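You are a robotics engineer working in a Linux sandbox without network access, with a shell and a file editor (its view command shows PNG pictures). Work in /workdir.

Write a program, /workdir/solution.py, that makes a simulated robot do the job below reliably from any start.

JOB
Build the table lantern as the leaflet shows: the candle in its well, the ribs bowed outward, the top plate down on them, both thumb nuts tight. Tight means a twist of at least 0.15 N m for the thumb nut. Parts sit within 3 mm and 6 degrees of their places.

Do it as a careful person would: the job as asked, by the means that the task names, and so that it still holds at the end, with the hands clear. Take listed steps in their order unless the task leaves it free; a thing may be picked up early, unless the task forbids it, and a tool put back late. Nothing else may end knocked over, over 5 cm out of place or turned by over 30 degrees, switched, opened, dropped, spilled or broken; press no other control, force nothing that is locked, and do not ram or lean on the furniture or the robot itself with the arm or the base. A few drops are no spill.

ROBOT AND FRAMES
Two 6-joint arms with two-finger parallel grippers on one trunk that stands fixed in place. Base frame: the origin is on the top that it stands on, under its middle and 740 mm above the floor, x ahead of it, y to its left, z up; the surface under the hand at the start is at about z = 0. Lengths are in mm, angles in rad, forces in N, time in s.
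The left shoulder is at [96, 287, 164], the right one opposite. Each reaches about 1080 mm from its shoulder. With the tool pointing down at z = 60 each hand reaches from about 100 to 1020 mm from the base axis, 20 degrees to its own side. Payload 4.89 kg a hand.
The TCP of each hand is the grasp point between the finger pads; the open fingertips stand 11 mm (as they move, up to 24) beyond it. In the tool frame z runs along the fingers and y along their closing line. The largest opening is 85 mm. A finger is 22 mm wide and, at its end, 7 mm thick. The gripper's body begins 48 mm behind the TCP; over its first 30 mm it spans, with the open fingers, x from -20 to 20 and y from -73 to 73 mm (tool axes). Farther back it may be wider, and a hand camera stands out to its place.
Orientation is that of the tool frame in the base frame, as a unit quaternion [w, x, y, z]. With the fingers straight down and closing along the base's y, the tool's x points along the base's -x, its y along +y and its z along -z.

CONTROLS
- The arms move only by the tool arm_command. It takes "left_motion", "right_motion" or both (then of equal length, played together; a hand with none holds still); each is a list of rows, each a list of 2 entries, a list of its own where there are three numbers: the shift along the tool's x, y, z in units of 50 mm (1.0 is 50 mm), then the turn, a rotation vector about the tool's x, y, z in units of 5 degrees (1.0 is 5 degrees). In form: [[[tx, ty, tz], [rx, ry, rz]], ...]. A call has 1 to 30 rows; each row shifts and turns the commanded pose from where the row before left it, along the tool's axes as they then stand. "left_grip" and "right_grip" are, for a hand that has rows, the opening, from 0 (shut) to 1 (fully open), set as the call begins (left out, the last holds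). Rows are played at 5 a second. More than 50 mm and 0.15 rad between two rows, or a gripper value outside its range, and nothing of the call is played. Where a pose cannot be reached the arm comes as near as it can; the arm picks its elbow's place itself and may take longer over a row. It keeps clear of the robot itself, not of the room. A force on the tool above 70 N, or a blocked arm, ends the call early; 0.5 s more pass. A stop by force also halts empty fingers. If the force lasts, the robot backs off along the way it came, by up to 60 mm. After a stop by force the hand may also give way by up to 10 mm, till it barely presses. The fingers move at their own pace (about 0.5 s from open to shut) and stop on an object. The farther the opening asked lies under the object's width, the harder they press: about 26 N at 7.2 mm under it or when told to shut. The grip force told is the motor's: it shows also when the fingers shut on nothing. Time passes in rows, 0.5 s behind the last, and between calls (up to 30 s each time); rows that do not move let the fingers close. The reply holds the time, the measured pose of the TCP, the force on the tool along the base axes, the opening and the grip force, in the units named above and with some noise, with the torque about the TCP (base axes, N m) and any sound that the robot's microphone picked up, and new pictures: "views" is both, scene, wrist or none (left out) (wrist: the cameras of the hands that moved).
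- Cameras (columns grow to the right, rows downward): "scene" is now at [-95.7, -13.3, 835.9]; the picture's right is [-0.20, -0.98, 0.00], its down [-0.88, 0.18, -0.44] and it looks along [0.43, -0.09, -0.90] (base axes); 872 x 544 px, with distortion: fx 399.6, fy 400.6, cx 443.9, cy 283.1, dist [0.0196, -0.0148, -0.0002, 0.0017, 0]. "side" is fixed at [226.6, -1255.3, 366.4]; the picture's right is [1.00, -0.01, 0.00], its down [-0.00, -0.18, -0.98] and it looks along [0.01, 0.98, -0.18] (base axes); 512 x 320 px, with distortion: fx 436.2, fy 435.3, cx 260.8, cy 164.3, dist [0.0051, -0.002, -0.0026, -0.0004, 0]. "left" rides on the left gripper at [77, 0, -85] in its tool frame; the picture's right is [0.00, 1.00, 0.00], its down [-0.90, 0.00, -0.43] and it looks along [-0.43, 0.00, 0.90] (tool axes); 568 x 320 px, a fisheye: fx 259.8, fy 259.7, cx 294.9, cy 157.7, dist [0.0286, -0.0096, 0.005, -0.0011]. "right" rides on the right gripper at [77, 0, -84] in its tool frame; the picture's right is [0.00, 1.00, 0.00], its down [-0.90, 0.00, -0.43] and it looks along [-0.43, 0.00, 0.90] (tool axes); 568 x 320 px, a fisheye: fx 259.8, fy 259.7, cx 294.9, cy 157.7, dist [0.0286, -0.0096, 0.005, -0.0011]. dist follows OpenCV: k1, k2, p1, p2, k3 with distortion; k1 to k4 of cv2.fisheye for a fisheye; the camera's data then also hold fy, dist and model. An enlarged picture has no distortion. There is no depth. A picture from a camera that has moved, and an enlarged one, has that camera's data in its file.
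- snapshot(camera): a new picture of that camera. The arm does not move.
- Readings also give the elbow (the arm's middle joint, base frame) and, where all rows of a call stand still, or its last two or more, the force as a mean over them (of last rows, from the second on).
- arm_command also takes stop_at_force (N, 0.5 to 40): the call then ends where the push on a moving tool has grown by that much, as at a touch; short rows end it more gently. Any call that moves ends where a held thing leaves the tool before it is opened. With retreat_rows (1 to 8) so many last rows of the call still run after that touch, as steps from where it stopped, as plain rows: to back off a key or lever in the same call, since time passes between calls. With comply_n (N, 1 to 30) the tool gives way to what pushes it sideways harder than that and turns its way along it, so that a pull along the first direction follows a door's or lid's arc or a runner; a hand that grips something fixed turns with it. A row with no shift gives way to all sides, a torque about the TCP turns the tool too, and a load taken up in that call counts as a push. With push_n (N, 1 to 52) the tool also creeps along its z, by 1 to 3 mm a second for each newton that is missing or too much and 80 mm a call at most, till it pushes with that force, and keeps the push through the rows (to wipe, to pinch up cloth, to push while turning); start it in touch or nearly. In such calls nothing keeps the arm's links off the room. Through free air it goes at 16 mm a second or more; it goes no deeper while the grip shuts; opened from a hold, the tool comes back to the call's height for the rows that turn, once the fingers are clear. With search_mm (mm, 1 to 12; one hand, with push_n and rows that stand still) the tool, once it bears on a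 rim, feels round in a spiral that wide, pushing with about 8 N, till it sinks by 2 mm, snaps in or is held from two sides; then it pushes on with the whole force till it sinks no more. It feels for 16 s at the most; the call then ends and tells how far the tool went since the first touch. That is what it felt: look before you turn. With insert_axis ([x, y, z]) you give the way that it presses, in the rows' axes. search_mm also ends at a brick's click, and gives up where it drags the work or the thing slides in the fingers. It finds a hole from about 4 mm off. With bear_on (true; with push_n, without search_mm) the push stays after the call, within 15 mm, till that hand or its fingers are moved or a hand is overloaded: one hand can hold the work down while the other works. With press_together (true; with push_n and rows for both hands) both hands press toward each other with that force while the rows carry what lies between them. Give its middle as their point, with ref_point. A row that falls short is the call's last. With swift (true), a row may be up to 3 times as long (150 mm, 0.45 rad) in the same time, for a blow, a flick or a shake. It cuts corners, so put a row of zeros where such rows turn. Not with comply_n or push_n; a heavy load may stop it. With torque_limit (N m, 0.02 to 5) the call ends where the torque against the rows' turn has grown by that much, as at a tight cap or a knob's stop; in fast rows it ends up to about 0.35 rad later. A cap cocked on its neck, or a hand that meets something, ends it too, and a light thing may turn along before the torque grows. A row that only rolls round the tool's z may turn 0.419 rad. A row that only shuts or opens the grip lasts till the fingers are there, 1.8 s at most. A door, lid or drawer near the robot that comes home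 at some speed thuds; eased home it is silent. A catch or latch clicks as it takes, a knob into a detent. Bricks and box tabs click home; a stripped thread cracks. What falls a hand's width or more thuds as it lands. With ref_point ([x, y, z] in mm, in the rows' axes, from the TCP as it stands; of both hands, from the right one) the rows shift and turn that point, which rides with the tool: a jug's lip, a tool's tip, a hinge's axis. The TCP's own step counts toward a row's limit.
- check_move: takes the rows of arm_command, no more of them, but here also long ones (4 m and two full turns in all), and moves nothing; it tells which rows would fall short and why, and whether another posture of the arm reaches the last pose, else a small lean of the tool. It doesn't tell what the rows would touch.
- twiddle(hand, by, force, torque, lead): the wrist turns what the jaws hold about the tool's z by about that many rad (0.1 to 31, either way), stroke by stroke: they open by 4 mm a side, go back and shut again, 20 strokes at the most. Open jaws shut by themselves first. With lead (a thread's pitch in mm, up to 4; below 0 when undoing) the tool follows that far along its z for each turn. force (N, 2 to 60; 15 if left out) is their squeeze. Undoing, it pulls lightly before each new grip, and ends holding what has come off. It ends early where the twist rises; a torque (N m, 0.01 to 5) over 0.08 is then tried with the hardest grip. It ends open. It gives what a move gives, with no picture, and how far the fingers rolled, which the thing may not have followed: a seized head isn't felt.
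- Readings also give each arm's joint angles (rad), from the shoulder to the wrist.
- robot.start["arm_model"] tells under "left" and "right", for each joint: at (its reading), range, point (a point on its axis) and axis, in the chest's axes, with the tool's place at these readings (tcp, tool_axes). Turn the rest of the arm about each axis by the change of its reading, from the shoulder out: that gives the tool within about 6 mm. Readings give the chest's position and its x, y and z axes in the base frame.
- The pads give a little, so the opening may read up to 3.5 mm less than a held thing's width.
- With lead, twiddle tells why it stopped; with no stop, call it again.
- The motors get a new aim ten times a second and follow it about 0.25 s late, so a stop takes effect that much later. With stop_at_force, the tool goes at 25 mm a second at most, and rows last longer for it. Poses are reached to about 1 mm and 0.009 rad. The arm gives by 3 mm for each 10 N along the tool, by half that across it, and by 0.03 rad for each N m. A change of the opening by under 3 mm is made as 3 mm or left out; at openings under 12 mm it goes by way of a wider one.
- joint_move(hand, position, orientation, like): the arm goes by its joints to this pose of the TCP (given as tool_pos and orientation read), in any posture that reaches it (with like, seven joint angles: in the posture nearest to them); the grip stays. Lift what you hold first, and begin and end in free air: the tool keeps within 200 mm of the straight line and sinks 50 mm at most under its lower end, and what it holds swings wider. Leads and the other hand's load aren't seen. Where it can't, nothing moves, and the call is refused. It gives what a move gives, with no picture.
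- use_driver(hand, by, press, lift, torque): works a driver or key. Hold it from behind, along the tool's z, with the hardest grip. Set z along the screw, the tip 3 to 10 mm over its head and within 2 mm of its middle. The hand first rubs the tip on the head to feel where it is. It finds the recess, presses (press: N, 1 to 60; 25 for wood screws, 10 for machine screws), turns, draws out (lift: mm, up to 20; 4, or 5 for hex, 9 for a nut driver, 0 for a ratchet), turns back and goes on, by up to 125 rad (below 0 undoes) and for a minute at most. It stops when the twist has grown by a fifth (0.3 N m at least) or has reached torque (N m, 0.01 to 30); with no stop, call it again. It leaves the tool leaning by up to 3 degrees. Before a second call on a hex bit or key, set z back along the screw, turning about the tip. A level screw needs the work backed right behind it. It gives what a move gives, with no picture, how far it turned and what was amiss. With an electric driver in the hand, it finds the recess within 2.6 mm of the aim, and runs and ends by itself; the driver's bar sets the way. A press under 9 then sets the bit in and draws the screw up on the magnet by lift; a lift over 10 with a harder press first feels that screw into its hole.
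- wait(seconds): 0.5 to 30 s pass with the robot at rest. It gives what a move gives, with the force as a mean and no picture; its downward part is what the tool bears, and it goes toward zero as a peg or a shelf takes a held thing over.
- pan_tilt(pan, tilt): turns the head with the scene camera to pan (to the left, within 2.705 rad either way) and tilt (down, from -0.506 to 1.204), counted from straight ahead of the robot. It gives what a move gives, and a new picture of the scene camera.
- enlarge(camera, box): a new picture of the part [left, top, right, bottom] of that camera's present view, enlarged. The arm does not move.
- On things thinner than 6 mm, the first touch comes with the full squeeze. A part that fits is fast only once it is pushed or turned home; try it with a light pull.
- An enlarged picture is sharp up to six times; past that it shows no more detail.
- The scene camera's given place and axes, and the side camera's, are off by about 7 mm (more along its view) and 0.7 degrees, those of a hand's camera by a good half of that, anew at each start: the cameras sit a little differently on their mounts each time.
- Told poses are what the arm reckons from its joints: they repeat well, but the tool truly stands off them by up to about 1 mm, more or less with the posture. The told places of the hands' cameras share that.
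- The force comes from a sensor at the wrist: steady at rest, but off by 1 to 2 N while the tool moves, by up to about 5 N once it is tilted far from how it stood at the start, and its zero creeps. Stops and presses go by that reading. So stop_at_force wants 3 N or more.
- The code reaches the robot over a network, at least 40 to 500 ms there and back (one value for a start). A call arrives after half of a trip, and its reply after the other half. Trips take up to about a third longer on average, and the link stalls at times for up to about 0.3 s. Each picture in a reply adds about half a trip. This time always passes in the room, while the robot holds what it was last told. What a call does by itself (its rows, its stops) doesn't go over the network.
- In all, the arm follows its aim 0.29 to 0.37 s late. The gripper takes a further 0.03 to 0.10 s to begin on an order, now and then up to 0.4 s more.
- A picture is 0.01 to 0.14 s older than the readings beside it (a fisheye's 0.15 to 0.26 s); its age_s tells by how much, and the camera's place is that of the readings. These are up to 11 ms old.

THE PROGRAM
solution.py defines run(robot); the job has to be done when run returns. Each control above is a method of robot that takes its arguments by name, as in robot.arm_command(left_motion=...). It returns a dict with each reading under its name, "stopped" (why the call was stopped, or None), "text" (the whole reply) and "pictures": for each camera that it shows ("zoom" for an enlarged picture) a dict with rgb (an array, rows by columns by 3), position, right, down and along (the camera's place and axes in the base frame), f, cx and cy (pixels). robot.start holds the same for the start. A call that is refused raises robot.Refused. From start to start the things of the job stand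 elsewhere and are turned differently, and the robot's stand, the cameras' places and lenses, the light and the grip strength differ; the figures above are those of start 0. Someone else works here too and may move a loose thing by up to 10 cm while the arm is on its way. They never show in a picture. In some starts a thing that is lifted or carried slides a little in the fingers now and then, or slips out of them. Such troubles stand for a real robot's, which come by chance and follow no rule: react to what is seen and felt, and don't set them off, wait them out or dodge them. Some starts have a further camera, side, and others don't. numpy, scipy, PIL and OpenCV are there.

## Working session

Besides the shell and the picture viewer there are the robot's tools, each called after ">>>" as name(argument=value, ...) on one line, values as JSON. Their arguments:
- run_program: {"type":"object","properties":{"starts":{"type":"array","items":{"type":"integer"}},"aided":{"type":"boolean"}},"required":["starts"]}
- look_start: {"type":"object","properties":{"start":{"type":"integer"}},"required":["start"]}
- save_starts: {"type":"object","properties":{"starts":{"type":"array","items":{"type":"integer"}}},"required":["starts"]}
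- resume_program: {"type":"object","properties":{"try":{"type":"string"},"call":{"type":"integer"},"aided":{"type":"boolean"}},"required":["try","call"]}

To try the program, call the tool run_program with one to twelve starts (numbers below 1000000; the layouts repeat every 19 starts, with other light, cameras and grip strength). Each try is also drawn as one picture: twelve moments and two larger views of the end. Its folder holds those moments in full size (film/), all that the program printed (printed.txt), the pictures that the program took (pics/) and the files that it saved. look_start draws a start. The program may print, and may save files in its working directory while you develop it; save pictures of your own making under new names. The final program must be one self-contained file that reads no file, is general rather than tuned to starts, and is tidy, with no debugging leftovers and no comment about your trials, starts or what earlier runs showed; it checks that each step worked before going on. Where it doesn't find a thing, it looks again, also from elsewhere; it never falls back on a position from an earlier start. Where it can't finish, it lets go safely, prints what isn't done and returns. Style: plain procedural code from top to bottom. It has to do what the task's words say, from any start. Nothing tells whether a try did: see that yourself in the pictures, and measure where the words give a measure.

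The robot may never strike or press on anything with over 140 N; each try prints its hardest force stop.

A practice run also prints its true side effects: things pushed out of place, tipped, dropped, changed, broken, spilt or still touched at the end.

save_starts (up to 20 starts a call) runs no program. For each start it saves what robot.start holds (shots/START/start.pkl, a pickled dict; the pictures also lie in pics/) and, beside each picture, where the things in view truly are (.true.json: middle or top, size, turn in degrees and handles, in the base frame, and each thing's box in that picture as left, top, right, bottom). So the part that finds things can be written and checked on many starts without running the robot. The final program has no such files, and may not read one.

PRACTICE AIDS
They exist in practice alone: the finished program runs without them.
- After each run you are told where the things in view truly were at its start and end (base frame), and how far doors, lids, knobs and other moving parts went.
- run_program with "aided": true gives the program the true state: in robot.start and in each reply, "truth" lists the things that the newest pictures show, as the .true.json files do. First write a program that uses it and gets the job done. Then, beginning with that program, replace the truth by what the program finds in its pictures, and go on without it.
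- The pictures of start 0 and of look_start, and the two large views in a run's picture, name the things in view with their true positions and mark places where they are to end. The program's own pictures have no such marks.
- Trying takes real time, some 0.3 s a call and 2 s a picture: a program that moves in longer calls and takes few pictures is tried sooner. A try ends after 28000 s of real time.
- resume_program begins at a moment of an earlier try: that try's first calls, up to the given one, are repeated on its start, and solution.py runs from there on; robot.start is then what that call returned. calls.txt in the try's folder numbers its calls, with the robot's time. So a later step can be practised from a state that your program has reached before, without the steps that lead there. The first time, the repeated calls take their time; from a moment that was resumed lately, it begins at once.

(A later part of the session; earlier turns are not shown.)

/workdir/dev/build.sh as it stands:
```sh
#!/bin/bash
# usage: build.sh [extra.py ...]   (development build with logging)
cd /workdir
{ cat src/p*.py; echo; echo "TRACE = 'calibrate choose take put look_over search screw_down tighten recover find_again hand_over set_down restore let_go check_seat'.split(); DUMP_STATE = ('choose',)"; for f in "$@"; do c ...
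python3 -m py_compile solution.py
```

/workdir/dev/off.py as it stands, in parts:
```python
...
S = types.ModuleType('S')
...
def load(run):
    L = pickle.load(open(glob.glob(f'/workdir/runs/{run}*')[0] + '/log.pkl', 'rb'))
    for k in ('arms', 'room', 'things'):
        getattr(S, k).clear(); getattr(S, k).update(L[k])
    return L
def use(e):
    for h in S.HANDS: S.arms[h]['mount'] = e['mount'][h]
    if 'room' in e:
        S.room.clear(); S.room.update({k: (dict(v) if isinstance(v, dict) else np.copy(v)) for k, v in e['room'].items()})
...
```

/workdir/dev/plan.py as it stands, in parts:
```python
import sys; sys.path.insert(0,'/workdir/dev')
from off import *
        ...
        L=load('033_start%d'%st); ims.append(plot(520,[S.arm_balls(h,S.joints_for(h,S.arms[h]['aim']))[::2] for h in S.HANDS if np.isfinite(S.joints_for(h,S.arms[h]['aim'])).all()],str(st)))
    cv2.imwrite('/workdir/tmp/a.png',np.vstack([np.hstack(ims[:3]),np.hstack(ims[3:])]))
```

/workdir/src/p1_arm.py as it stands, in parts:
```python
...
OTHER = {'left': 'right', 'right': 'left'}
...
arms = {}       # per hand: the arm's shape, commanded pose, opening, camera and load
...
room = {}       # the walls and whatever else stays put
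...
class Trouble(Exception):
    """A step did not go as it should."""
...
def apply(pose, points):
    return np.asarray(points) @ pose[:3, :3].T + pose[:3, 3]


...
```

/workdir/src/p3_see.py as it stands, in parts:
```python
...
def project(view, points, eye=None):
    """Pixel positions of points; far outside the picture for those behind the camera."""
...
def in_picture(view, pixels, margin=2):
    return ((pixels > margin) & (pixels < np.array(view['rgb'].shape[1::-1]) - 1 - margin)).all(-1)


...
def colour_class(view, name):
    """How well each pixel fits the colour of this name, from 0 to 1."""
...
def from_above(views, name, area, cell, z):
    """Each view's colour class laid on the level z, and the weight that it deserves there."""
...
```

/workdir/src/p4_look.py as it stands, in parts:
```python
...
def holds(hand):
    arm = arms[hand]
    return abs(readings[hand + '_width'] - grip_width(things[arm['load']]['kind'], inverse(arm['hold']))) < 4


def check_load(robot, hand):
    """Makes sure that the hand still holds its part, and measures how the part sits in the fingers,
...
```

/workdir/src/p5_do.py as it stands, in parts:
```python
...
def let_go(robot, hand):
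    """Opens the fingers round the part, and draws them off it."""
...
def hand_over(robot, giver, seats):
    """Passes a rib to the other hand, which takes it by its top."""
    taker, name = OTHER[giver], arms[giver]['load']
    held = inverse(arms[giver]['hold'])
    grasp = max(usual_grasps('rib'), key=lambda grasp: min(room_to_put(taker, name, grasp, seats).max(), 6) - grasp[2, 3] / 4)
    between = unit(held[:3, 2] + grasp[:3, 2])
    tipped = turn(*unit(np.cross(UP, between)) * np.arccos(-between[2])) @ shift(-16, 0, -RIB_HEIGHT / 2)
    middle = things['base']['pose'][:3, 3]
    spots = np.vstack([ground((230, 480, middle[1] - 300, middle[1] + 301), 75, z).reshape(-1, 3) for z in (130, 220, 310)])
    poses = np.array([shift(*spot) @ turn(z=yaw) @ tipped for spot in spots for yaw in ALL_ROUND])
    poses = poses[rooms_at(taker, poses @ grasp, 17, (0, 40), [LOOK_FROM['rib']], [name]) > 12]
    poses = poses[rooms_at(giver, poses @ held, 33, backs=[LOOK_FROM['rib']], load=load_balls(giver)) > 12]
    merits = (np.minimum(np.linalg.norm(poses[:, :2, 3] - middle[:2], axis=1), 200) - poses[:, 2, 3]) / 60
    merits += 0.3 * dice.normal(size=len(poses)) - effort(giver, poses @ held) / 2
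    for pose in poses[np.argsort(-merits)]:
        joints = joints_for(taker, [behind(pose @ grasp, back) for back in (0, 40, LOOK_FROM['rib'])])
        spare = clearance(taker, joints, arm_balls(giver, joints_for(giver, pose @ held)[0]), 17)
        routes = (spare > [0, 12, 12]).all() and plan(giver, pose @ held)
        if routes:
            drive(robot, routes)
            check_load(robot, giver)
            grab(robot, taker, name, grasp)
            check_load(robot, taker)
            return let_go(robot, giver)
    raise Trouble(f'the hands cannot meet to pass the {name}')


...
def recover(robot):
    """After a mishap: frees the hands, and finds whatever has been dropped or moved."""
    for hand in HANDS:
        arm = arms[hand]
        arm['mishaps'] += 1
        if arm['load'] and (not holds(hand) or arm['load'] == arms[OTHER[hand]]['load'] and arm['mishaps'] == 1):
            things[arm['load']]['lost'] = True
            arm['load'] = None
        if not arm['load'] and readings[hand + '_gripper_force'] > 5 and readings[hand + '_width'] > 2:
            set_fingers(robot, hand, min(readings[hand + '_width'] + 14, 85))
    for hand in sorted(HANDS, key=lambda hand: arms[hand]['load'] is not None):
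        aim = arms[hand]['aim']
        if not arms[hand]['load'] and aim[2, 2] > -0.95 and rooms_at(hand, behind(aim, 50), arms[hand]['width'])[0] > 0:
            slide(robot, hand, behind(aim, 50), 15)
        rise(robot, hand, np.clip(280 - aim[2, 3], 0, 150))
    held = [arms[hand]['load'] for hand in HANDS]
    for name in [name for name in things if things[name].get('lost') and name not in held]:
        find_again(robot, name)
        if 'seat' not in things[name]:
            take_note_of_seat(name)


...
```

```bash
cd /workdir; python3 - <<'E'
def rep(a,b,cnt=1):
    global s
    assert s.count(a)>=1,a
    s=s.replace(a,b) if cnt==0 else s.replace(a,b,cnt)
p='/workdir/src/p5_do.py'; s=open(p).read()
rep('''            check_load(robot, taker)
            return let_go(robot, giver)
''','''            if not holds(taker):
                raise Trouble(f'the {taker} hand has missed the {name}')
            let_go(robot, giver)
            check_load(robot, taker)
            return
''')
rep("if arm['load'] and (not holds(hand) or arm['load'] == arms[OTHER[hand]]['load'] and arm['mishaps'] == 1):","if arm['load'] and not holds(hand):")
open(p,'w').write(s)
E
dev/build.sh dev/x7.py
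```

```text
(no output)
```

>>> run_program(starts=[113,114,115,116,117,118,119,120,121,122], aided=true)

```text
start 113: the program ran to its end; ended at 228 s after 137 calls; force stops 0; side effects: none; picture: runs/034_start113/film.png
truly, at the start (base frame, mm): lantern base middle [251.0, -22.0, 78.0], turned -131.0 degrees; electric candle middle [105.0, 166.0, 35.0], turned -116.0 degrees; lantern rib middle [270.0, 176.0, 75.0], turned 90.0 degrees; lantern rib middle [315.0, 176.0, 75.0], turned 90.0 degrees; lantern rib middle [360.0, 176.0, 75.0], turned 90.0 degrees; lantern rib middle [270.0, -177.0, 75.0], turned -90.0 degrees; lantern rib middle [315.0, -177.0, 75.0], turned -90.0 degrees; lantern rib middle [360.0, -177.0, 75.0], turned -90.0 degrees; top plate middle [249.0, -379.0, 24.0], turned -23.0 degrees; thumb nut middle [313.0, 249.0, 8.0], turned 160.0 degrees; thumb nut middle [533.0, 270.0, 8.0], turned 39.0 degrees; leaflet middle [542.0, -4.0, 133.0], turned -89.0 degrees
truly, at the end (base frame, mm): lantern base middle [251.0, -22.0, 78.0], turned -131.0 degrees; electric candle middle [87.0, 123.0, 19.0], turned -33.0 degrees; lantern rib middle [228.0, 324.0, 21.0], turned 95.0 degrees; lantern rib middle [315.0, 176.0, 75.0], turned 90.0 degrees; lantern rib middle [360.0, 176.0, 75.0], turned 90.0 degrees; lantern rib middle [270.0, -177.0, 75.0], turned -90.0 degrees; lantern rib middle [315.0, -177.0, 75.0], turned -90.0 degrees; lantern rib middle [360.0, -177.0, 75.0], turned -90.0 degrees; top plate middle [249.0, -379.0, 24.0], turned -23.0 degrees; thumb nut middle [444.0, 294.0, 8.0], turned 151.0 degrees; thumb nut middle [516.0, 233.0, 8.0], turned 45.0 degrees; leaflet middle [542.0, -4.0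, 133.0], turned -89.0 degrees
nut 1 from [516. 232. 212.] {'centre': [516.0, 233.0, 8.0], 'tilt': 0, 'foot_top_z': [0.0, 15.0]}
nut 2 from [312. 255. 111.] {'centre': [444.0, 294.0, 8.0], 'tilt': 0, 'foot_top_z': [0.0, 15.0]}
candle from [107. 153. 118.] {'centre': [87.0, 123.0, 19.0], 'tilt': 90, 'foot_top_z': [-5.0, 43.0]}
rib 2 from [244.  74.  99.] {'centre': [228.0, 324.0, 21.0], 'tilt': 90, 'foot_top_z': [0.0, 41.0]}

start 114: the program ran to its end; ended at 222 s after 123 calls; force stops 0; side effects: none; picture: runs/034_start114/film.png
truly, at the start (base frame, mm): lantern base middle [242.0, 20.0, 78.0], turned -153.0 degrees; electric candle middle [393.0, 296.0, 35.0], turned 33.0 degrees; lantern rib middle [270.0, 227.0, 75.0], turned 90.0 degrees; lantern rib middle [315.0, 227.0, 75.0], turned 90.0 degrees; lantern rib middle [360.0, 227.0, 75.0], turned 90.0 degrees; lantern rib middle [270.0, -127.0, 75.0], turned -90.0 degrees; lantern rib middle [315.0, -127.0, 75.0], turned -90.0 degrees; lantern rib middle [360.0, -127.0, 75.0], turned -90.0 degrees; top plate middle [242.0, -310.0, 24.0], turned 177.0 degrees; thumb nut middle [170.0, 161.0, 8.0], turned -126.0 degrees; thumb nut middle [184.0, 228.0, 8.0], turned -90.0 degrees; leaflet middle [543.0, -7.0, 133.0], turned -87.0 degrees; axle cap middle [340.0, -470.0, 9.0], turned -90.0 degrees
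truly, at the end (base frame, mm): lantern base middle [242.0, 20.0, 78.0], turned -153.0 degrees; electric candle middle [331.0, 135.0, 19.0], turned -8.0 degrees; lantern rib middle [270.0, 227.0, 75.0], turned 90.0 degrees; lantern rib middle [290.0, 138.0, 21.0], turned 179.0 degrees; lantern rib middle [360.0, 227.0, 75.0], turned 90.0 degrees; lantern rib middle [270.0, -127.0, 75.0], turned -90.0 degrees; lantern rib middle [315.0, -127.0, 75.0], turned -90.0 degrees; lantern rib middle [360.0, -127.0, 75.0], turned -90.0 degrees; top plate middle [242.0, -310.0, 24.0], turned 177.0 degrees; thumb nut middle [225.0, 48.0, 26.0], turned -130.0 degrees; thumb nut middle [252.0, 155.0, 8.0], turned -89.0 degrees; leaflet middle [543.0, -7.0, 133.0], turned -87.0 degrees
nut 2 from [225.  49. 138.] {'centre': [225.0, 48.0, 26.0], 'tilt': 0, 'foot_top_z': [18.0, 33.0]}
nut the nut 1 is not in the fingers
candle from [337. 179.  89.] {'centre': [331.0, 135.0, 19.0], 'tilt': 90, 'foot_top_z': [-8.0, 46.0]}
rib 6 from [253.  49.  76.] {'centre': [290.0, 138.0, 21.0], 'tilt': 90, 'foot_top_z': [18.0, 24.0]}

start 115: the program ran to its end; ended at 122 s after 57 calls; force stops 0; side effects: none; picture: runs/034_start115/film.png
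truly, at the start (base frame, mm): lantern base middle [253.0, 64.0, 78.0], turned -133.0 degrees; electric candle middle [449.0, 237.0, 35.0], turned 85.0 degrees; lantern rib middle [320.0, 226.0, 75.0], turned 90.0 degrees; lantern rib middle [365.0, 226.0, 75.0], turned 90.0 degrees; lantern rib middle [410.0, 226.0, 75.0], turned 90.0 degrees; lantern rib middle [320.0, -127.0, 75.0], turned -90.0 degrees; lantern rib middle [365.0, -127.0, 75.0], turned -90.0 degrees; lantern rib middle [410.0, -127.0, 75.0], turned -90.0 degrees; top plate middle [262.0, -285.0, 24.0], turned 76.0 degrees; thumb nut middle [431.0, 361.0, 8.0], turned -83.0 degrees; thumb nut middle [202.0, 225.0, 8.0], turned 94.0 degrees; leaflet middle [587.0, -25.0, 133.0], turned -79.0 degrees
truly, at the end (base frame, mm): lantern base middle [253.0, 64.0, 78.0], turned -133.0 degrees; electric candle middle [449.0, 237.0, 35.0], turned 85.0 degrees; lantern rib middle [320.0, 226.0, 75.0], turned 90.0 degrees; lantern rib middle [365.0, 226.0, 75.0], turned 90.0 degrees; lantern rib middle [410.0, 226.0, 75.0], turned 90.0 degrees; lantern rib middle [320.0, -127.0, 75.0], turned -90.0 degrees; lantern rib middle [365.0, -127.0, 75.0], turned -90.0 degrees; lantern rib middle [410.0, -127.0, 75.0], turned -90.0 degrees; top plate middle [262.0, -285.0, 24.0], turned 76.0 degrees; thumb nut middle [431.0, 361.0, 8.0], turned -83.0 degrees; thumb nut middle [202.0, 225.0, 8.0], turned 94.0 degrees; axle cap middle [330.0, -475.0, 9.0], turned -90.0 degrees
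<run_path>.Trouble: cannot find every nut

start 116: the program ran to its end; ended at 285 s after 125 calls; force stops 0; side effects: none; picture: runs/034_start116/film.png
truly, at the start (base frame, mm): lantern base middle [265.0, 156.0, 78.0], turned -17.0 degrees; electric candle middle [462.0, 222.0, 35.0], turned 6.0 degrees; lantern rib middle [320.0, 327.0, 75.0], turned 90.0 degrees; lantern rib middle [365.0, 327.0, 75.0], turned 90.0 degrees; lantern rib middle [410.0, 327.0, 75.0], turned 90.0 degrees; lantern rib middle [320.0, -27.0, 75.0], turned -90.0 degrees; lantern rib middle [365.0, -27.0, 75.0], turned -90.0 degrees; lantern rib middle [410.0, -27.0, 75.0], turned -90.0 degrees; top plate middle [488.0, -180.0, 24.0], turned 10.0 degrees; thumb nut middle [490.0, 320.0, 8.0], turned 140.0 degrees; thumb nut middle [310.0, 469.0, 8.0], turned -127.0 degrees; axle cap middle [390.0, -370.0, 9.0], turned -90.0 degrees; green gear middle [405.0, -455.0, 10.0], turned 180.0 degrees; leaflet middle [624.0, 149.0, 133.0], turned -91.0 degrees; leaflet middle [629.0, -650.0, 133.0], turned -90.0 degrees; axle cap middle [330.0, -375.0, 9.0], turned -90.0 degrees
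truly, at the end (base frame, mm): 
nut 1 from [491. 323. 215.] {'centre': [505.0, 294.0, 8.0], 'tilt': 0, 'foot_top_z': [0.0, 15.0]}
nut 2 unseen
candle unseen
rib 3 unseen

start 117: the program ran to its end; ended at 226 s after 144 calls; force stops 0; side effects: none; picture: runs/034_start117/film.png
truly, at the start (base frame, mm): lantern base middle [356.0, 98.0, 78.0], turned 14.0 degrees; electric candle middle [494.0, 271.0, 35.0], turned -176.0 degrees; lantern rib middle [320.0, 226.0, 75.0], turned 90.0 degrees; lantern rib middle [365.0, 226.0, 75.0], turned 90.0 degrees; lantern rib middle [410.0, 226.0, 75.0], turned 90.0 degrees; lantern rib middle [320.0, -127.0, 75.0], turned -90.0 degrees; lantern rib middle [365.0, -127.0, 75.0], turned -90.0 degrees; lantern rib middle [410.0, -127.0, 75.0], turned -90.0 degrees; top plate middle [408.0, -316.0, 24.0], turned 160.0 degrees; thumb nut middle [188.0, 57.0, 8.0], turned -177.0 degrees; thumb nut middle [187.0, 238.0, 8.0], turned -62.0 degrees; leaflet middle [575.0, 8.0, 133.0], turned -93.0 degrees
truly, at the end (base frame, mm): lantern base middle [356.0, 98.0, 78.0], turned 14.0 degrees; electric candle middle [508.0, 337.0, 19.0], turned 156.0 degrees; lantern rib middle [330.0, 312.0, 21.0], turned 175.0 degrees; lantern rib middle [365.0, 226.0, 75.0], turned 90.0 degrees; lantern rib middle [410.0, 226.0, 75.0], turned 90.0 degrees; lantern rib middle [320.0, -127.0, 75.0], turned -90.0 degrees; lantern rib middle [365.0, -127.0, 75.0], turned -90.0 degrees; lantern rib middle [410.0, -127.0, 75.0], turned -90.0 degrees; top plate middle [408.0, -316.0, 24.0], turned 160.0 degrees; thumb nut middle [228.0, -6.0, 8.0], turned -135.0 degrees; thumb nut middle [171.0, 151.0,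 8.0], turned -159.0 degrees; leaflet middle [575.0, 8.0, 133.0], turned -93.0 degrees
nut 1 from [205.  51.  77.] {'centre': [228.0, -6.0, 8.0], 'tilt': 180, 'foot_top_z': [0.0, 15.0]}
nut 2 from [284. 134. 129.] {'centre': [171.0, 151.0, 8.0], 'tilt': 180, 'foot_top_z': [0.0, 15.0]}
candle from [483. 282. 121.] {'centre': [508.0, 337.0, 19.0], 'tilt': 90, 'foot_top_z': [-6.0, 44.0]}
rib 2 from [331. 197.  86.] {'centre': [330.0, 312.0, 21.0], 'tilt': 89, 'foot_top_z': [-1.0, 42.0]}

start 118: the program ran to its end; ended at 241 s after 124 calls; force stops 0; side effects: none; picture: runs/034_start118/film.png
truly, at the start (base frame, mm): lantern base middle [162.0, 113.0, 78.0], turned -175.0 degrees; electric candle middle [162.0, 271.0, 35.0], turned -66.0 degrees; lantern rib middle [220.0, 327.0, 75.0], turned 90.0 degrees; lantern rib middle [265.0, 327.0, 75.0], turned 90.0 degrees; lantern rib middle [310.0, 327.0, 75.0], turned 90.0 degrees; lantern rib middle [220.0, -27.0, 75.0], turned -90.0 degrees; lantern rib middle [265.0, -27.0, 75.0], turned -90.0 degrees; lantern rib middle [310.0, -27.0, 75.0], turned -90.0 degrees; top plate middle [353.0, -237.0, 24.0], turned 137.0 degrees; thumb nut middle [234.0, 535.0, 8.0], turned -165.0 degrees; thumb nut middle [245.0, 249.0, 8.0], turned -176.0 degrees; axle cap middle [290.0, -370.0, 9.0], turned -90.0 degrees; green gear middle [305.0, -455.0, 10.0], turned 180.0 degrees; axle cap middle [230.0, -375.0, 9.0], turned -90.0 degrees; leaflet middle [521.0, 109.0, 133.0], turned -92.0 degrees; leaflet middle [529.0, -650.0, 133.0], turned -90.0 degrees
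truly, at the end (base frame, mm): lantern base middle [162.0, 113.0, 78.0], turned -175.0 degrees; electric candle middle [99.0, 254.0, 19.0], turned -90.0 degrees; lantern rib middle [218.0, 453.0, 20.0], turned 91.0 degrees; lantern rib middle [265.0, 327.0, 75.0], turned 90.0 degrees; lantern rib middle [310.0, 327.0, 75.0], turned 90.0 degrees; lantern rib middle [220.0, -27.0, 75.0], turned -90.0 degrees; lantern rib middle [265.0, -27.0, 75.0], turned -90.0 degrees; lantern rib middle [310.0, -27.0, 75.0], turned -90.0 degrees; top plate middle [353.0, -237.0, 24.0], turned 137.0 degrees; thumb nut middle [234.0, 535.0, 8.0], turned -165.0 degrees; thumb nut middle [222.0, 223.0, 8.0], turned -175.0 degrees; leaflet middle [521.0, 109.0, 133.0], turned -92.0 degrees
nut 2 from [222. 223. 212.] {'centre': [222.0, 223.0, 8.0], 'tilt': 0, 'foot_top_z': [0.0, 15.0]}
nut no room to take the nut 1
candle from [172. 255. 141.] {'centre': [99.0, 254.0, 19.0], 'tilt': 90, 'foot_top_z': [-7.0, 45.0]}
rib 2 from [222. 301. 156.] {'centre': [218.0, 453.0, 21.0], 'tilt': 87, 'foot_top_z': [-4.0, 45.0]}

start 119: the program ran to its end; ended at 216 s after 124 calls; force stops 0; side effects: ln nut1 on the floor; picture: runs/034_start119/film.png
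truly, at the start (base frame, mm): lantern base middle [343.0, 22.0, 78.0], turned 152.0 degrees; electric candle middle [390.0, 298.0, 35.0], turned 110.0 degrees; lantern rib middle [270.0, 226.0, 75.0], turned 90.0 degrees; lantern rib middle [315.0, 226.0, 75.0], turned 90.0 degrees; lantern rib middle [360.0, 226.0, 75.0], turned 90.0 degrees; lantern rib middle [270.0, -127.0, 75.0], turned -90.0 degrees; lantern rib middle [315.0, -127.0, 75.0], turned -90.0 degrees; lantern rib middle [360.0, -127.0, 75.0], turned -90.0 degrees; top plate middle [374.0, -328.0, 24.0], turned -134.0 degrees; thumb nut middle [319.0, 170.0, 8.0], turned -82.0 degrees; thumb nut middle [347.0, 438.0, 8.0], turned -5.0 degrees; leaflet middle [579.0, 50.0, 133.0], turned -90.0 degrees
truly, at the end (base frame, mm): lantern base middle [343.0, 21.0, 78.0], turned 152.0 degrees; electric candle middle [366.0, 156.0, 35.0], turned 113.0 degrees; lantern rib middle [270.0, 226.0, 75.0], turned 90.0 degrees; lantern rib middle [368.0, 310.0, 13.0], turned 168.0 degrees; lantern rib middle [360.0, 226.0, 75.0], turned 90.0 degrees; lantern rib middle [270.0, -127.0, 75.0], turned -90.0 degrees; lantern rib middle [315.0, -127.0, 75.0], turned -90.0 degrees; lantern rib middle [360.0, -127.0, 75.0], turned -90.0 degrees; top plate middle [374.0, -328.0, 24.0], turned -134.0 degrees; thumb nut middle [319.0, 170.0, 8.0], turned -82.0 degrees; thumb nut middle [-41.0, 638.0, -727.0], turned 22.0 degrees; leaflet middle [579.0, 50.0, 133.0], turned -90.0 degrees
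nut 1 from [338. 180. 229.] {'centre': [-41.0, 638.0, -727.0], 'tilt': 88, 'foot_top_z': [-743.0, -712.0]}
nut the fingers met something on the way to the nut 2
candle from [365. 156. 131.] {'centre': [366.0, 156.0, 35.0], 'tilt': 0, 'foot_top_z': [0.0, 69.0]}
rib 5 from [335. 196. 136.] {'centre': [368.0, 310.0, 13.0], 'tilt': 98, 'foot_top_z': [-1.0, 27.0]}

start 120: the program ran to its end; ended at 182 s after 113 calls; force stops 0; side effects: none; picture: runs/034_start120/film.png
truly, at the start (base frame, mm): lantern base middle [312.0, 120.0, 78.0], turned 97.0 degrees; electric candle middle [260.0, 454.0, 35.0], turned -115.0 degrees; lantern rib middle [220.0, 327.0, 75.0], turned 90.0 degrees; lantern rib middle [265.0, 327.0, 75.0], turned 90.0 degrees; lantern rib middle [310.0, 327.0, 75.0], turned 90.0 degrees; lantern rib middle [220.0, -27.0, 75.0], turned -90.0 degrees; lantern rib middle [265.0, -27.0, 75.0], turned -90.0 degrees; lantern rib middle [310.0, -27.0, 75.0], turned -90.0 degrees; top plate middle [265.0, -173.0, 24.0], turned 103.0 degrees; thumb nut middle [331.0, 246.0, 8.0], turned -46.0 degrees; thumb nut middle [404.0, 446.0, 8.0], turned -11.0 degrees; axle cap middle [290.0, -370.0, 9.0], turned -90.0 degrees; green gear middle [305.0, -455.0, 10.0], turned 180.0 degrees; leaflet middle [513.0, 103.0, 133.0], turned -92.0 degrees; axle cap middle [230.0, -375.0, 9.0], turned -90.0 degrees; leaflet middle [529.0, -650.0, 133.0], turned -90.0 degrees
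truly, at the end (base frame, mm): lantern base middle [312.0, 120.0, 78.0], turned 97.0 degrees; electric candle middle [319.0, 475.0, 19.0], turned -53.0 degrees; lantern rib middle [220.0, 327.0, 75.0], turned 90.0 degrees; lantern rib middle [265.0, 327.0, 75.0], turned 90.0 degrees; lantern rib middle [323.0, 198.0, 21.0], turned -154.0 degrees; lantern rib middle [220.0, -27.0, 75.0], turned -90.0 degrees; lantern rib middle [265.0, -27.0, 75.0], turned -90.0 degrees; lantern rib middle [310.0, -27.0, 75.0], turned -90.0 degrees; top plate middle [265.0, -173.0, 24.0], turned 103.0 degrees; thumb nut middle [314.0, 219.0, 8.0], turned -43.0 degrees; thumb nut middle [466.0, 417.0, 8.0], turned -9.0 degrees; leaflet middle [513.0, 103.0, 133.0], turned -92.0 degrees
nut 2 from [314. 217. 139.] {'centre': [314.0, 219.0, 8.0], 'tilt': 0, 'foot_top_z': [0.0, 15.0]}
nut the nut 1 is not in the fingers
candle unseen
rib 3 from [307. 276. 171.] {'centre': [323.0, 198.0, 21.0], 'tilt': 87, 'foot_top_z': [12.0, 29.0]}

start 121: the program ran to its end; ended at 212 s after 102 calls; force stops 0; side effects: none; picture: runs/034_start121/film.png
truly, at the start (base frame, mm): lantern base middle [272.0, 78.0, 78.0], turned -34.0 degrees; electric candle middle [563.0, 390.0, 35.0], turned -177.0 degrees; lantern rib middle [320.0, 226.0, 75.0], turned 90.0 degrees; lantern rib middle [365.0, 226.0, 75.0], turned 90.0 degrees; lantern rib middle [410.0, 226.0, 75.0], turned 90.0 degrees; lantern rib middle [320.0, -127.0, 75.0], turned -90.0 degrees; lantern rib middle [365.0, -127.0, 75.0], turned -90.0 degrees; lantern rib middle [410.0, -127.0, 75.0], turned -90.0 degrees; top plate middle [464.0, -337.0, 24.0], turned -52.0 degrees; thumb nut middle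 [358.0, 322.0, 8.0], turned 111.0 degrees; thumb nut middle [420.0, 328.0, 8.0], turned 50.0 degrees; leaflet middle [605.0, 56.0, 133.0], turned -87.0 degrees
truly, at the end (base frame, mm): lantern base middle [272.0, 78.0, 78.0], turned -34.0 degrees; electric candle middle [473.0, 345.0, 19.0], turned 85.0 degrees; lantern rib middle [311.0, 292.0, 3.0], turned 140.0 degrees; lantern rib middle [365.0, 226.0, 75.0], turned 90.0 degrees; lantern rib middle [410.0, 226.0, 75.0], turned 90.0 degrees; lantern rib middle [320.0, -127.0, 75.0], turned -90.0 degrees; lantern rib middle [365.0, -127.0, 75.0], turned -90.0 degrees; lantern rib middle [410.0, -127.0, 75.0], turned -90.0 degrees; top plate middle [464.0, -337.0, 24.0], turned -52.0 degrees; thumb nut middle [302.0, 388.0, 8.0], turned 112.0 degrees; thumb nut middle [420.0, 328.0, 8.0], turned 50.0 degrees; leaflet middle [605.0, 56.0, 133.0], turned -87.0 degrees
nut the nut 1 is not in the fingers
nut the nut 1 is not where it was
candle from [518. 347.  96.] {'centre': [473.0, 345.0, 19.0], 'tilt': 90, 'foot_top_z': [0.0, 38.0]}
rib 4 from [292. 200. 137.] {'centre': [311.0, 292.0, 3.0], 'tilt': 90, 'foot_top_z': [0.0, 6.0]}

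start 122: the program ran to its end; ended at 227 s after 143 calls; force stops 0; side effects: none; picture: runs/034_start122/film.png
truly, at the start (base frame, mm): lantern base middle [302.0, -25.0, 78.0], turned 148.0 degrees; electric candle middle [359.0, 257.0, 35.0], turned 26.0 degrees; lantern rib middle [320.0, 176.0, 75.0], turned 90.0 degrees; lantern rib middle [365.0, 176.0, 75.0], turned 90.0 degrees; lantern rib middle [410.0, 176.0, 75.0], turned 90.0 degrees; lantern rib middle [320.0, -177.0, 75.0], turned -90.0 degrees; lantern rib middle [365.0, -177.0, 75.0], turned -90.0 degrees; lantern rib middle [410.0, -177.0, 75.0], turned -90.0 degrees; top plate middle [197.0, -254.0, 24.0], turned -28.0 degrees; thumb nut middle [327.0, 427.0, 8.0], turned -133.0 degrees; thumb nut middle [447.0, 79.0, 8.0], turned 111.0 degrees; leaflet middle [618.0, 3.0, 133.0], turned -90.0 degrees
truly, at the end (base frame, mm): lantern base middle [302.0, -25.0, 78.0], turned 148.0 degrees; electric candle middle [226.0, -100.0, 19.0], turned -140.0 degrees; lantern rib middle [320.0, 176.0, 75.0], turned 90.0 degrees; lantern rib middle [365.0, 176.0, 75.0], turned 90.0 degrees; lantern rib middle [410.0, 176.0, 75.0], turned 90.0 degrees; lantern rib middle [320.0, -179.0, 75.0], turned -90.0 degrees; lantern rib middle [323.0, -137.0, 61.0], turned -89.0 degrees; lantern rib middle [410.0, -177.0, 75.0], turned -90.0 degrees; top plate middle [196.0, -262.0, 24.0], turned -28.0 degrees; thumb nut middle [301.0, 373.0, 8.0], turned -133.0 degrees; thumb nut middle [449.0, 35.0, 8.0], turned -72.0 degrees; leaflet middle [618.0, 3.0, 133.0], turned -90.0 degrees
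nut 2 from [438.  67.  81.] {'centre': [449.0, 35.0, 8.0], 'tilt': 180, 'foot_top_z': [0.0, 15.0]}
nut 1 from [300. 376.  88.] {'centre': [301.0, 373.0, 8.0], 'tilt': 0, 'foot_top_z': [0.0, 15.0]}
candle from [305. -19. 190.] {'centre': [226.0, -100.0, 19.0], 'tilt': 90, 'foot_top_z': [-5.0, 43.0]}
rib 4 from [319. -86.  81.] {'centre': [323.0, -137.0, 61.0], 'tilt': 28, 'foot_top_z': [-9.0, 131.0]}
```

```bash
cd /workdir; for s in 114 119 118 121; do echo "== $s"; grep -B5 -m1 TROUBLE runs/034_start$s/log.txt | cut -c1-210; done; echo == 115; grep -A4 "spot.* nut" runs/034_start115/log.txt | tail -7| cut -c1-100; echo == 116; grep -A12 "DROP" runs/034_start116/log.txt | sed -n 14,30p | cut -c1-150; for s in 113 114 115 116 117 118 119 120 121 122; do grep " room " runs/034_start$s/log.txt | tail -1 | cut -c11-40; done | tr '\n' ' '
```

```text
== 114
  64  114 take  right nut 1 (0.0 0.0 26.0|165.0 t0.0)
  68  124  fit#18 nut 0.80 (184.5 227.7 0.0|-0.0 t0.0) [-0.11 -0.33  0.04] [ 0.   -0.   -2.78]
  68  124  fit#19 nut 0.71 (184.5 227.7 0.0|12.9 t0.0) [-0.14 -0.32  0.04] [ 0.   -0.    0.12]
  68  124  fit#20 nut 0.81 (184.5 227.7 0.0|28.7 t0.0) [-0.22 -0.28  0.04] [-0.    0.    5.98]
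  71  131  play right {'stop_at_force': 10} (184.5 228.0 26.6|163.9 t0.2) short [1.1  0.32 0.7 ] F [0.1, 0.0, 0.4] w 38.8 
  72  132  TROUBLE the nut 1 is not in the fingers
== 119
  62  109 take  right nut 2 (1.1 -4.2 28.5|-75.0 t22.9)
  65  117  fit#18 nut 0.83 (319.2 169.9 0.1|6.6 t0.0) [0.14 0.76 0.06] [0.01 0.   4.32]
  65  117  fit#19 nut 0.80 (319.2 169.9 0.0|9.2 t0.0) [0.28 0.74 0.05] [ 0.    0.   -3.16]
  65  117  fit#20 nut 0.73 (319.2 169.9 0.0|22.3 t0.0) [0.38 0.74 0.03] [ 0.    0.   -0.04]
  67  122  play right {'stop_at_force': 10} (323.2 163.2 36.5|-68.5 t22.8) short [ 2.39 -2.67  7.96] F [0.5, -2.8, 1.7] w 38.6 stopped in row 8 (right hand): the force on the tool changed by as much as was aske
  67  122  TROUBLE the fingers met something on the way to the nut 2
== 118
  68  114  -> [left nut 1 (6.8 -6.8 26.7|-45.0 t45.8)]
  68  114 take  left nut 1 (6.8 -6.8 26.7|-45.0 t45.8)
  73  159  fit#18 nut 0.82 (234.6 535.1 -0.0|-1.5 t0.0) [ 0.23  0.2  -0.02] [-0.    0.   -0.71]
  73  159  fit#19 nut 0.80 (234.6 535.2 -0.0|12.2 t0.0) [ 0.3   0.18 -0.03] [-0.    0.    3.07]
  73  159  fit#20 nut 0.83 (234.6 535.1 -0.0|16.6 t0.0) [ 0.27  0.11 -0.03] [-0.    0.   -2.52]
  73  159  TROUBLE no room to take the nut 1
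== 121
  39   66 take  left nut 1 (0.0 0.0 26.0|45.0 t0.0)
  42   87  fit#14 nut 0.80 (357.8 322.4 0.1|-8.0 t0.0) [-0.31  0.68  0.05] [-0.    0.   -5.02]
  42   87  fit#15 nut 0.70 (357.8 322.3 -0.0|11.1 t0.0) [-0.2   0.68 -0.04] [-0.   -0.    4.12]
  42   87  fit#16 nut 0.79 (357.8 322.4 0.0|20.6 t0.0) [-0.06  0.73  0.04] [0.   0.   3.54]
  44   92  play left {'stop_at_force': 10} (357.6 322.3 26.0|37.2 t0.1) short [-0.2  -0.08 -0.05] F [0.0, 0.2, 0.5] w 39.7 
  45   94  TROUBLE the nut 1 is not in the fingers
== 115
  55  116  look_over  [150 -250 0] 330
  56  121   -> right
  57  121  spot#13 nut 23
  57  121    cand 0.81+0.57=1.39 (201.6 225.2 0.0|-1.6 t0.0) 
  57  121    cand 0.41+0.31=0.72 (431.2 361.9 0.0|-1.7 t0.0) no
  57  121  TROUBLE cannot find every nut
Traceback (most recent call last):
== 116
--
  74  161 DROP nut 2 (306.0 474.6 203.2|-9.4 t0.2)
  76  165 look_over  [305.99 474.59 0] 300 [0.   0.52 1.05]
  76  165 look_over  [305.99 474.59 0] 300 [1.57 2.09 2.62]
  77  172  -> left
  78  172 look_over  [305.99 474.59 0] 300 [3.14 3.67 4.19]
  79  175  -> left
  80  175 look_over  [305.99 474.59 0] 300 [4.71 5.24 5.76]
  82  185  -> left
  83  185 choose candle [24] 0
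  83  185  -> [right candle (0.0 0.0 40.0|-60.0 t0.0)]
  83  185 take  right candle (0.0 0.0 40.0|-60.0 t0.0)
  86  194  fit#23 candle 0.96 (461.9 222.2 -0.0|-0.0 t0.0) [-0.83  0.21 -0.05] [ 0.02 -0.02  0.  ]
  88  200  play right {'stop_at_force': 10} (462.0 222.1 39.9|-60.0 t0.2) short [ 0.14 -0.14 -0.05] F [-1.4, -0.1, 0.5] w 54.0 
--
  93  209 DROP candle (332.7 187.6 68.8|0.0 t0.1)
  95  213 look_over  [332.65 187.62 0] 300 [0.   0.52 1.05]
room [688. 576.] 0.88(440 -8|2 room [688. 636.] 0.88(440 -12| room [736. 628.] 0.90(484 -44| room [736. 732.] 0.90(520 152| room [740. 628.] 0.80(472 0|-2  TROUBLE no room to take the n room [688. 632.] 0.85(472 44|0 room [640. 728.] 0.86(412 108| room [732. 632.] 0.87(500 52|2 room [736. 580.] 0.87(512 4|0) 
```

```bash
cd /workdir; cat > dev/t6.py <<'E'
import sys; sys.path.insert(0,'/workdir/dev')
from plan import *
L=load('034_start115'); sp=L['spots'][-1]; use(sp); print(list(S.room['fixed']))
ims=[]
P=np.array([[431,361,12.]])
for i,v in enumerate(sp['views']):
    p=S.project(v,P)[0]
    if S.in_picture(v,p,16):
        x,y=p.astype(int); c=lambda im: cv2.resize(np.ascontiguousarray(im[y-15:y+15,x-15:x+15]),(120,120),interpolation=cv2.INTER_CUBIC)
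        a=c(v['rgb'][...,::-1]); b=c(np.dstack([S.colour_class(v,'brass')]*3).__mul__(255).astype(np.uint8))
        m,w=S.from_above([v],'brass',(430,434,360,364),2.5,12)
        cv2.putText(b,'%d w%.2f'%(i,w.mean()),(2,12),0,0.45,(0,0,255)); ims.append(np.vstack([a,b]))
top=np.hstack(ims)
L=load('034_start119'); sp=L['spots'][-1]; use(sp); row=[]
for v in sp['views'][4:]:
    for n in ('rack 1','rack 4'):
        pass
outs=[]
ribs=[t['pose'] for n,t in L['states'][min(L['states'])][1].items() if t['kind']=='rib']
for v in (sp['views'][4],sp['views'][6],sp['views'][10]):
    k=2; im=cv2.resize(np.ascontiguousarray(v['rgb'][:200,80:488,::-1]),None,fx=k,fy=k,interpolation=cv2.INTER_CUBIC)
    for r in ribs:
        c=S.apply(r,[[-25,-33,0],[41,-33,0],[41,33,0],[-25,33,0]])
        for q in S.project(v,c): cv2.circle(im,tuple(np.round((q-[80,0]+.5)*k-.5).astype(int)),2,(0,0,255),-1)
    outs.append(im)
bot=np.hstack(outs[:2]); W=max(top.shape[1],bot.shape[1])
cv2.imwrite('/workdir/tmp/a.png',np.vstack([np.pad(x,((0,0),(0,W-x.shape[1]),(0,0))) for x in (top,bot)]))
E
python3 dev/t6.py
```

```text
['mast', 'leaflet 0', 'rack 1', 'rack 2', 'rack 3', 'rack 4', 'rack 5', 'rack 6']
```

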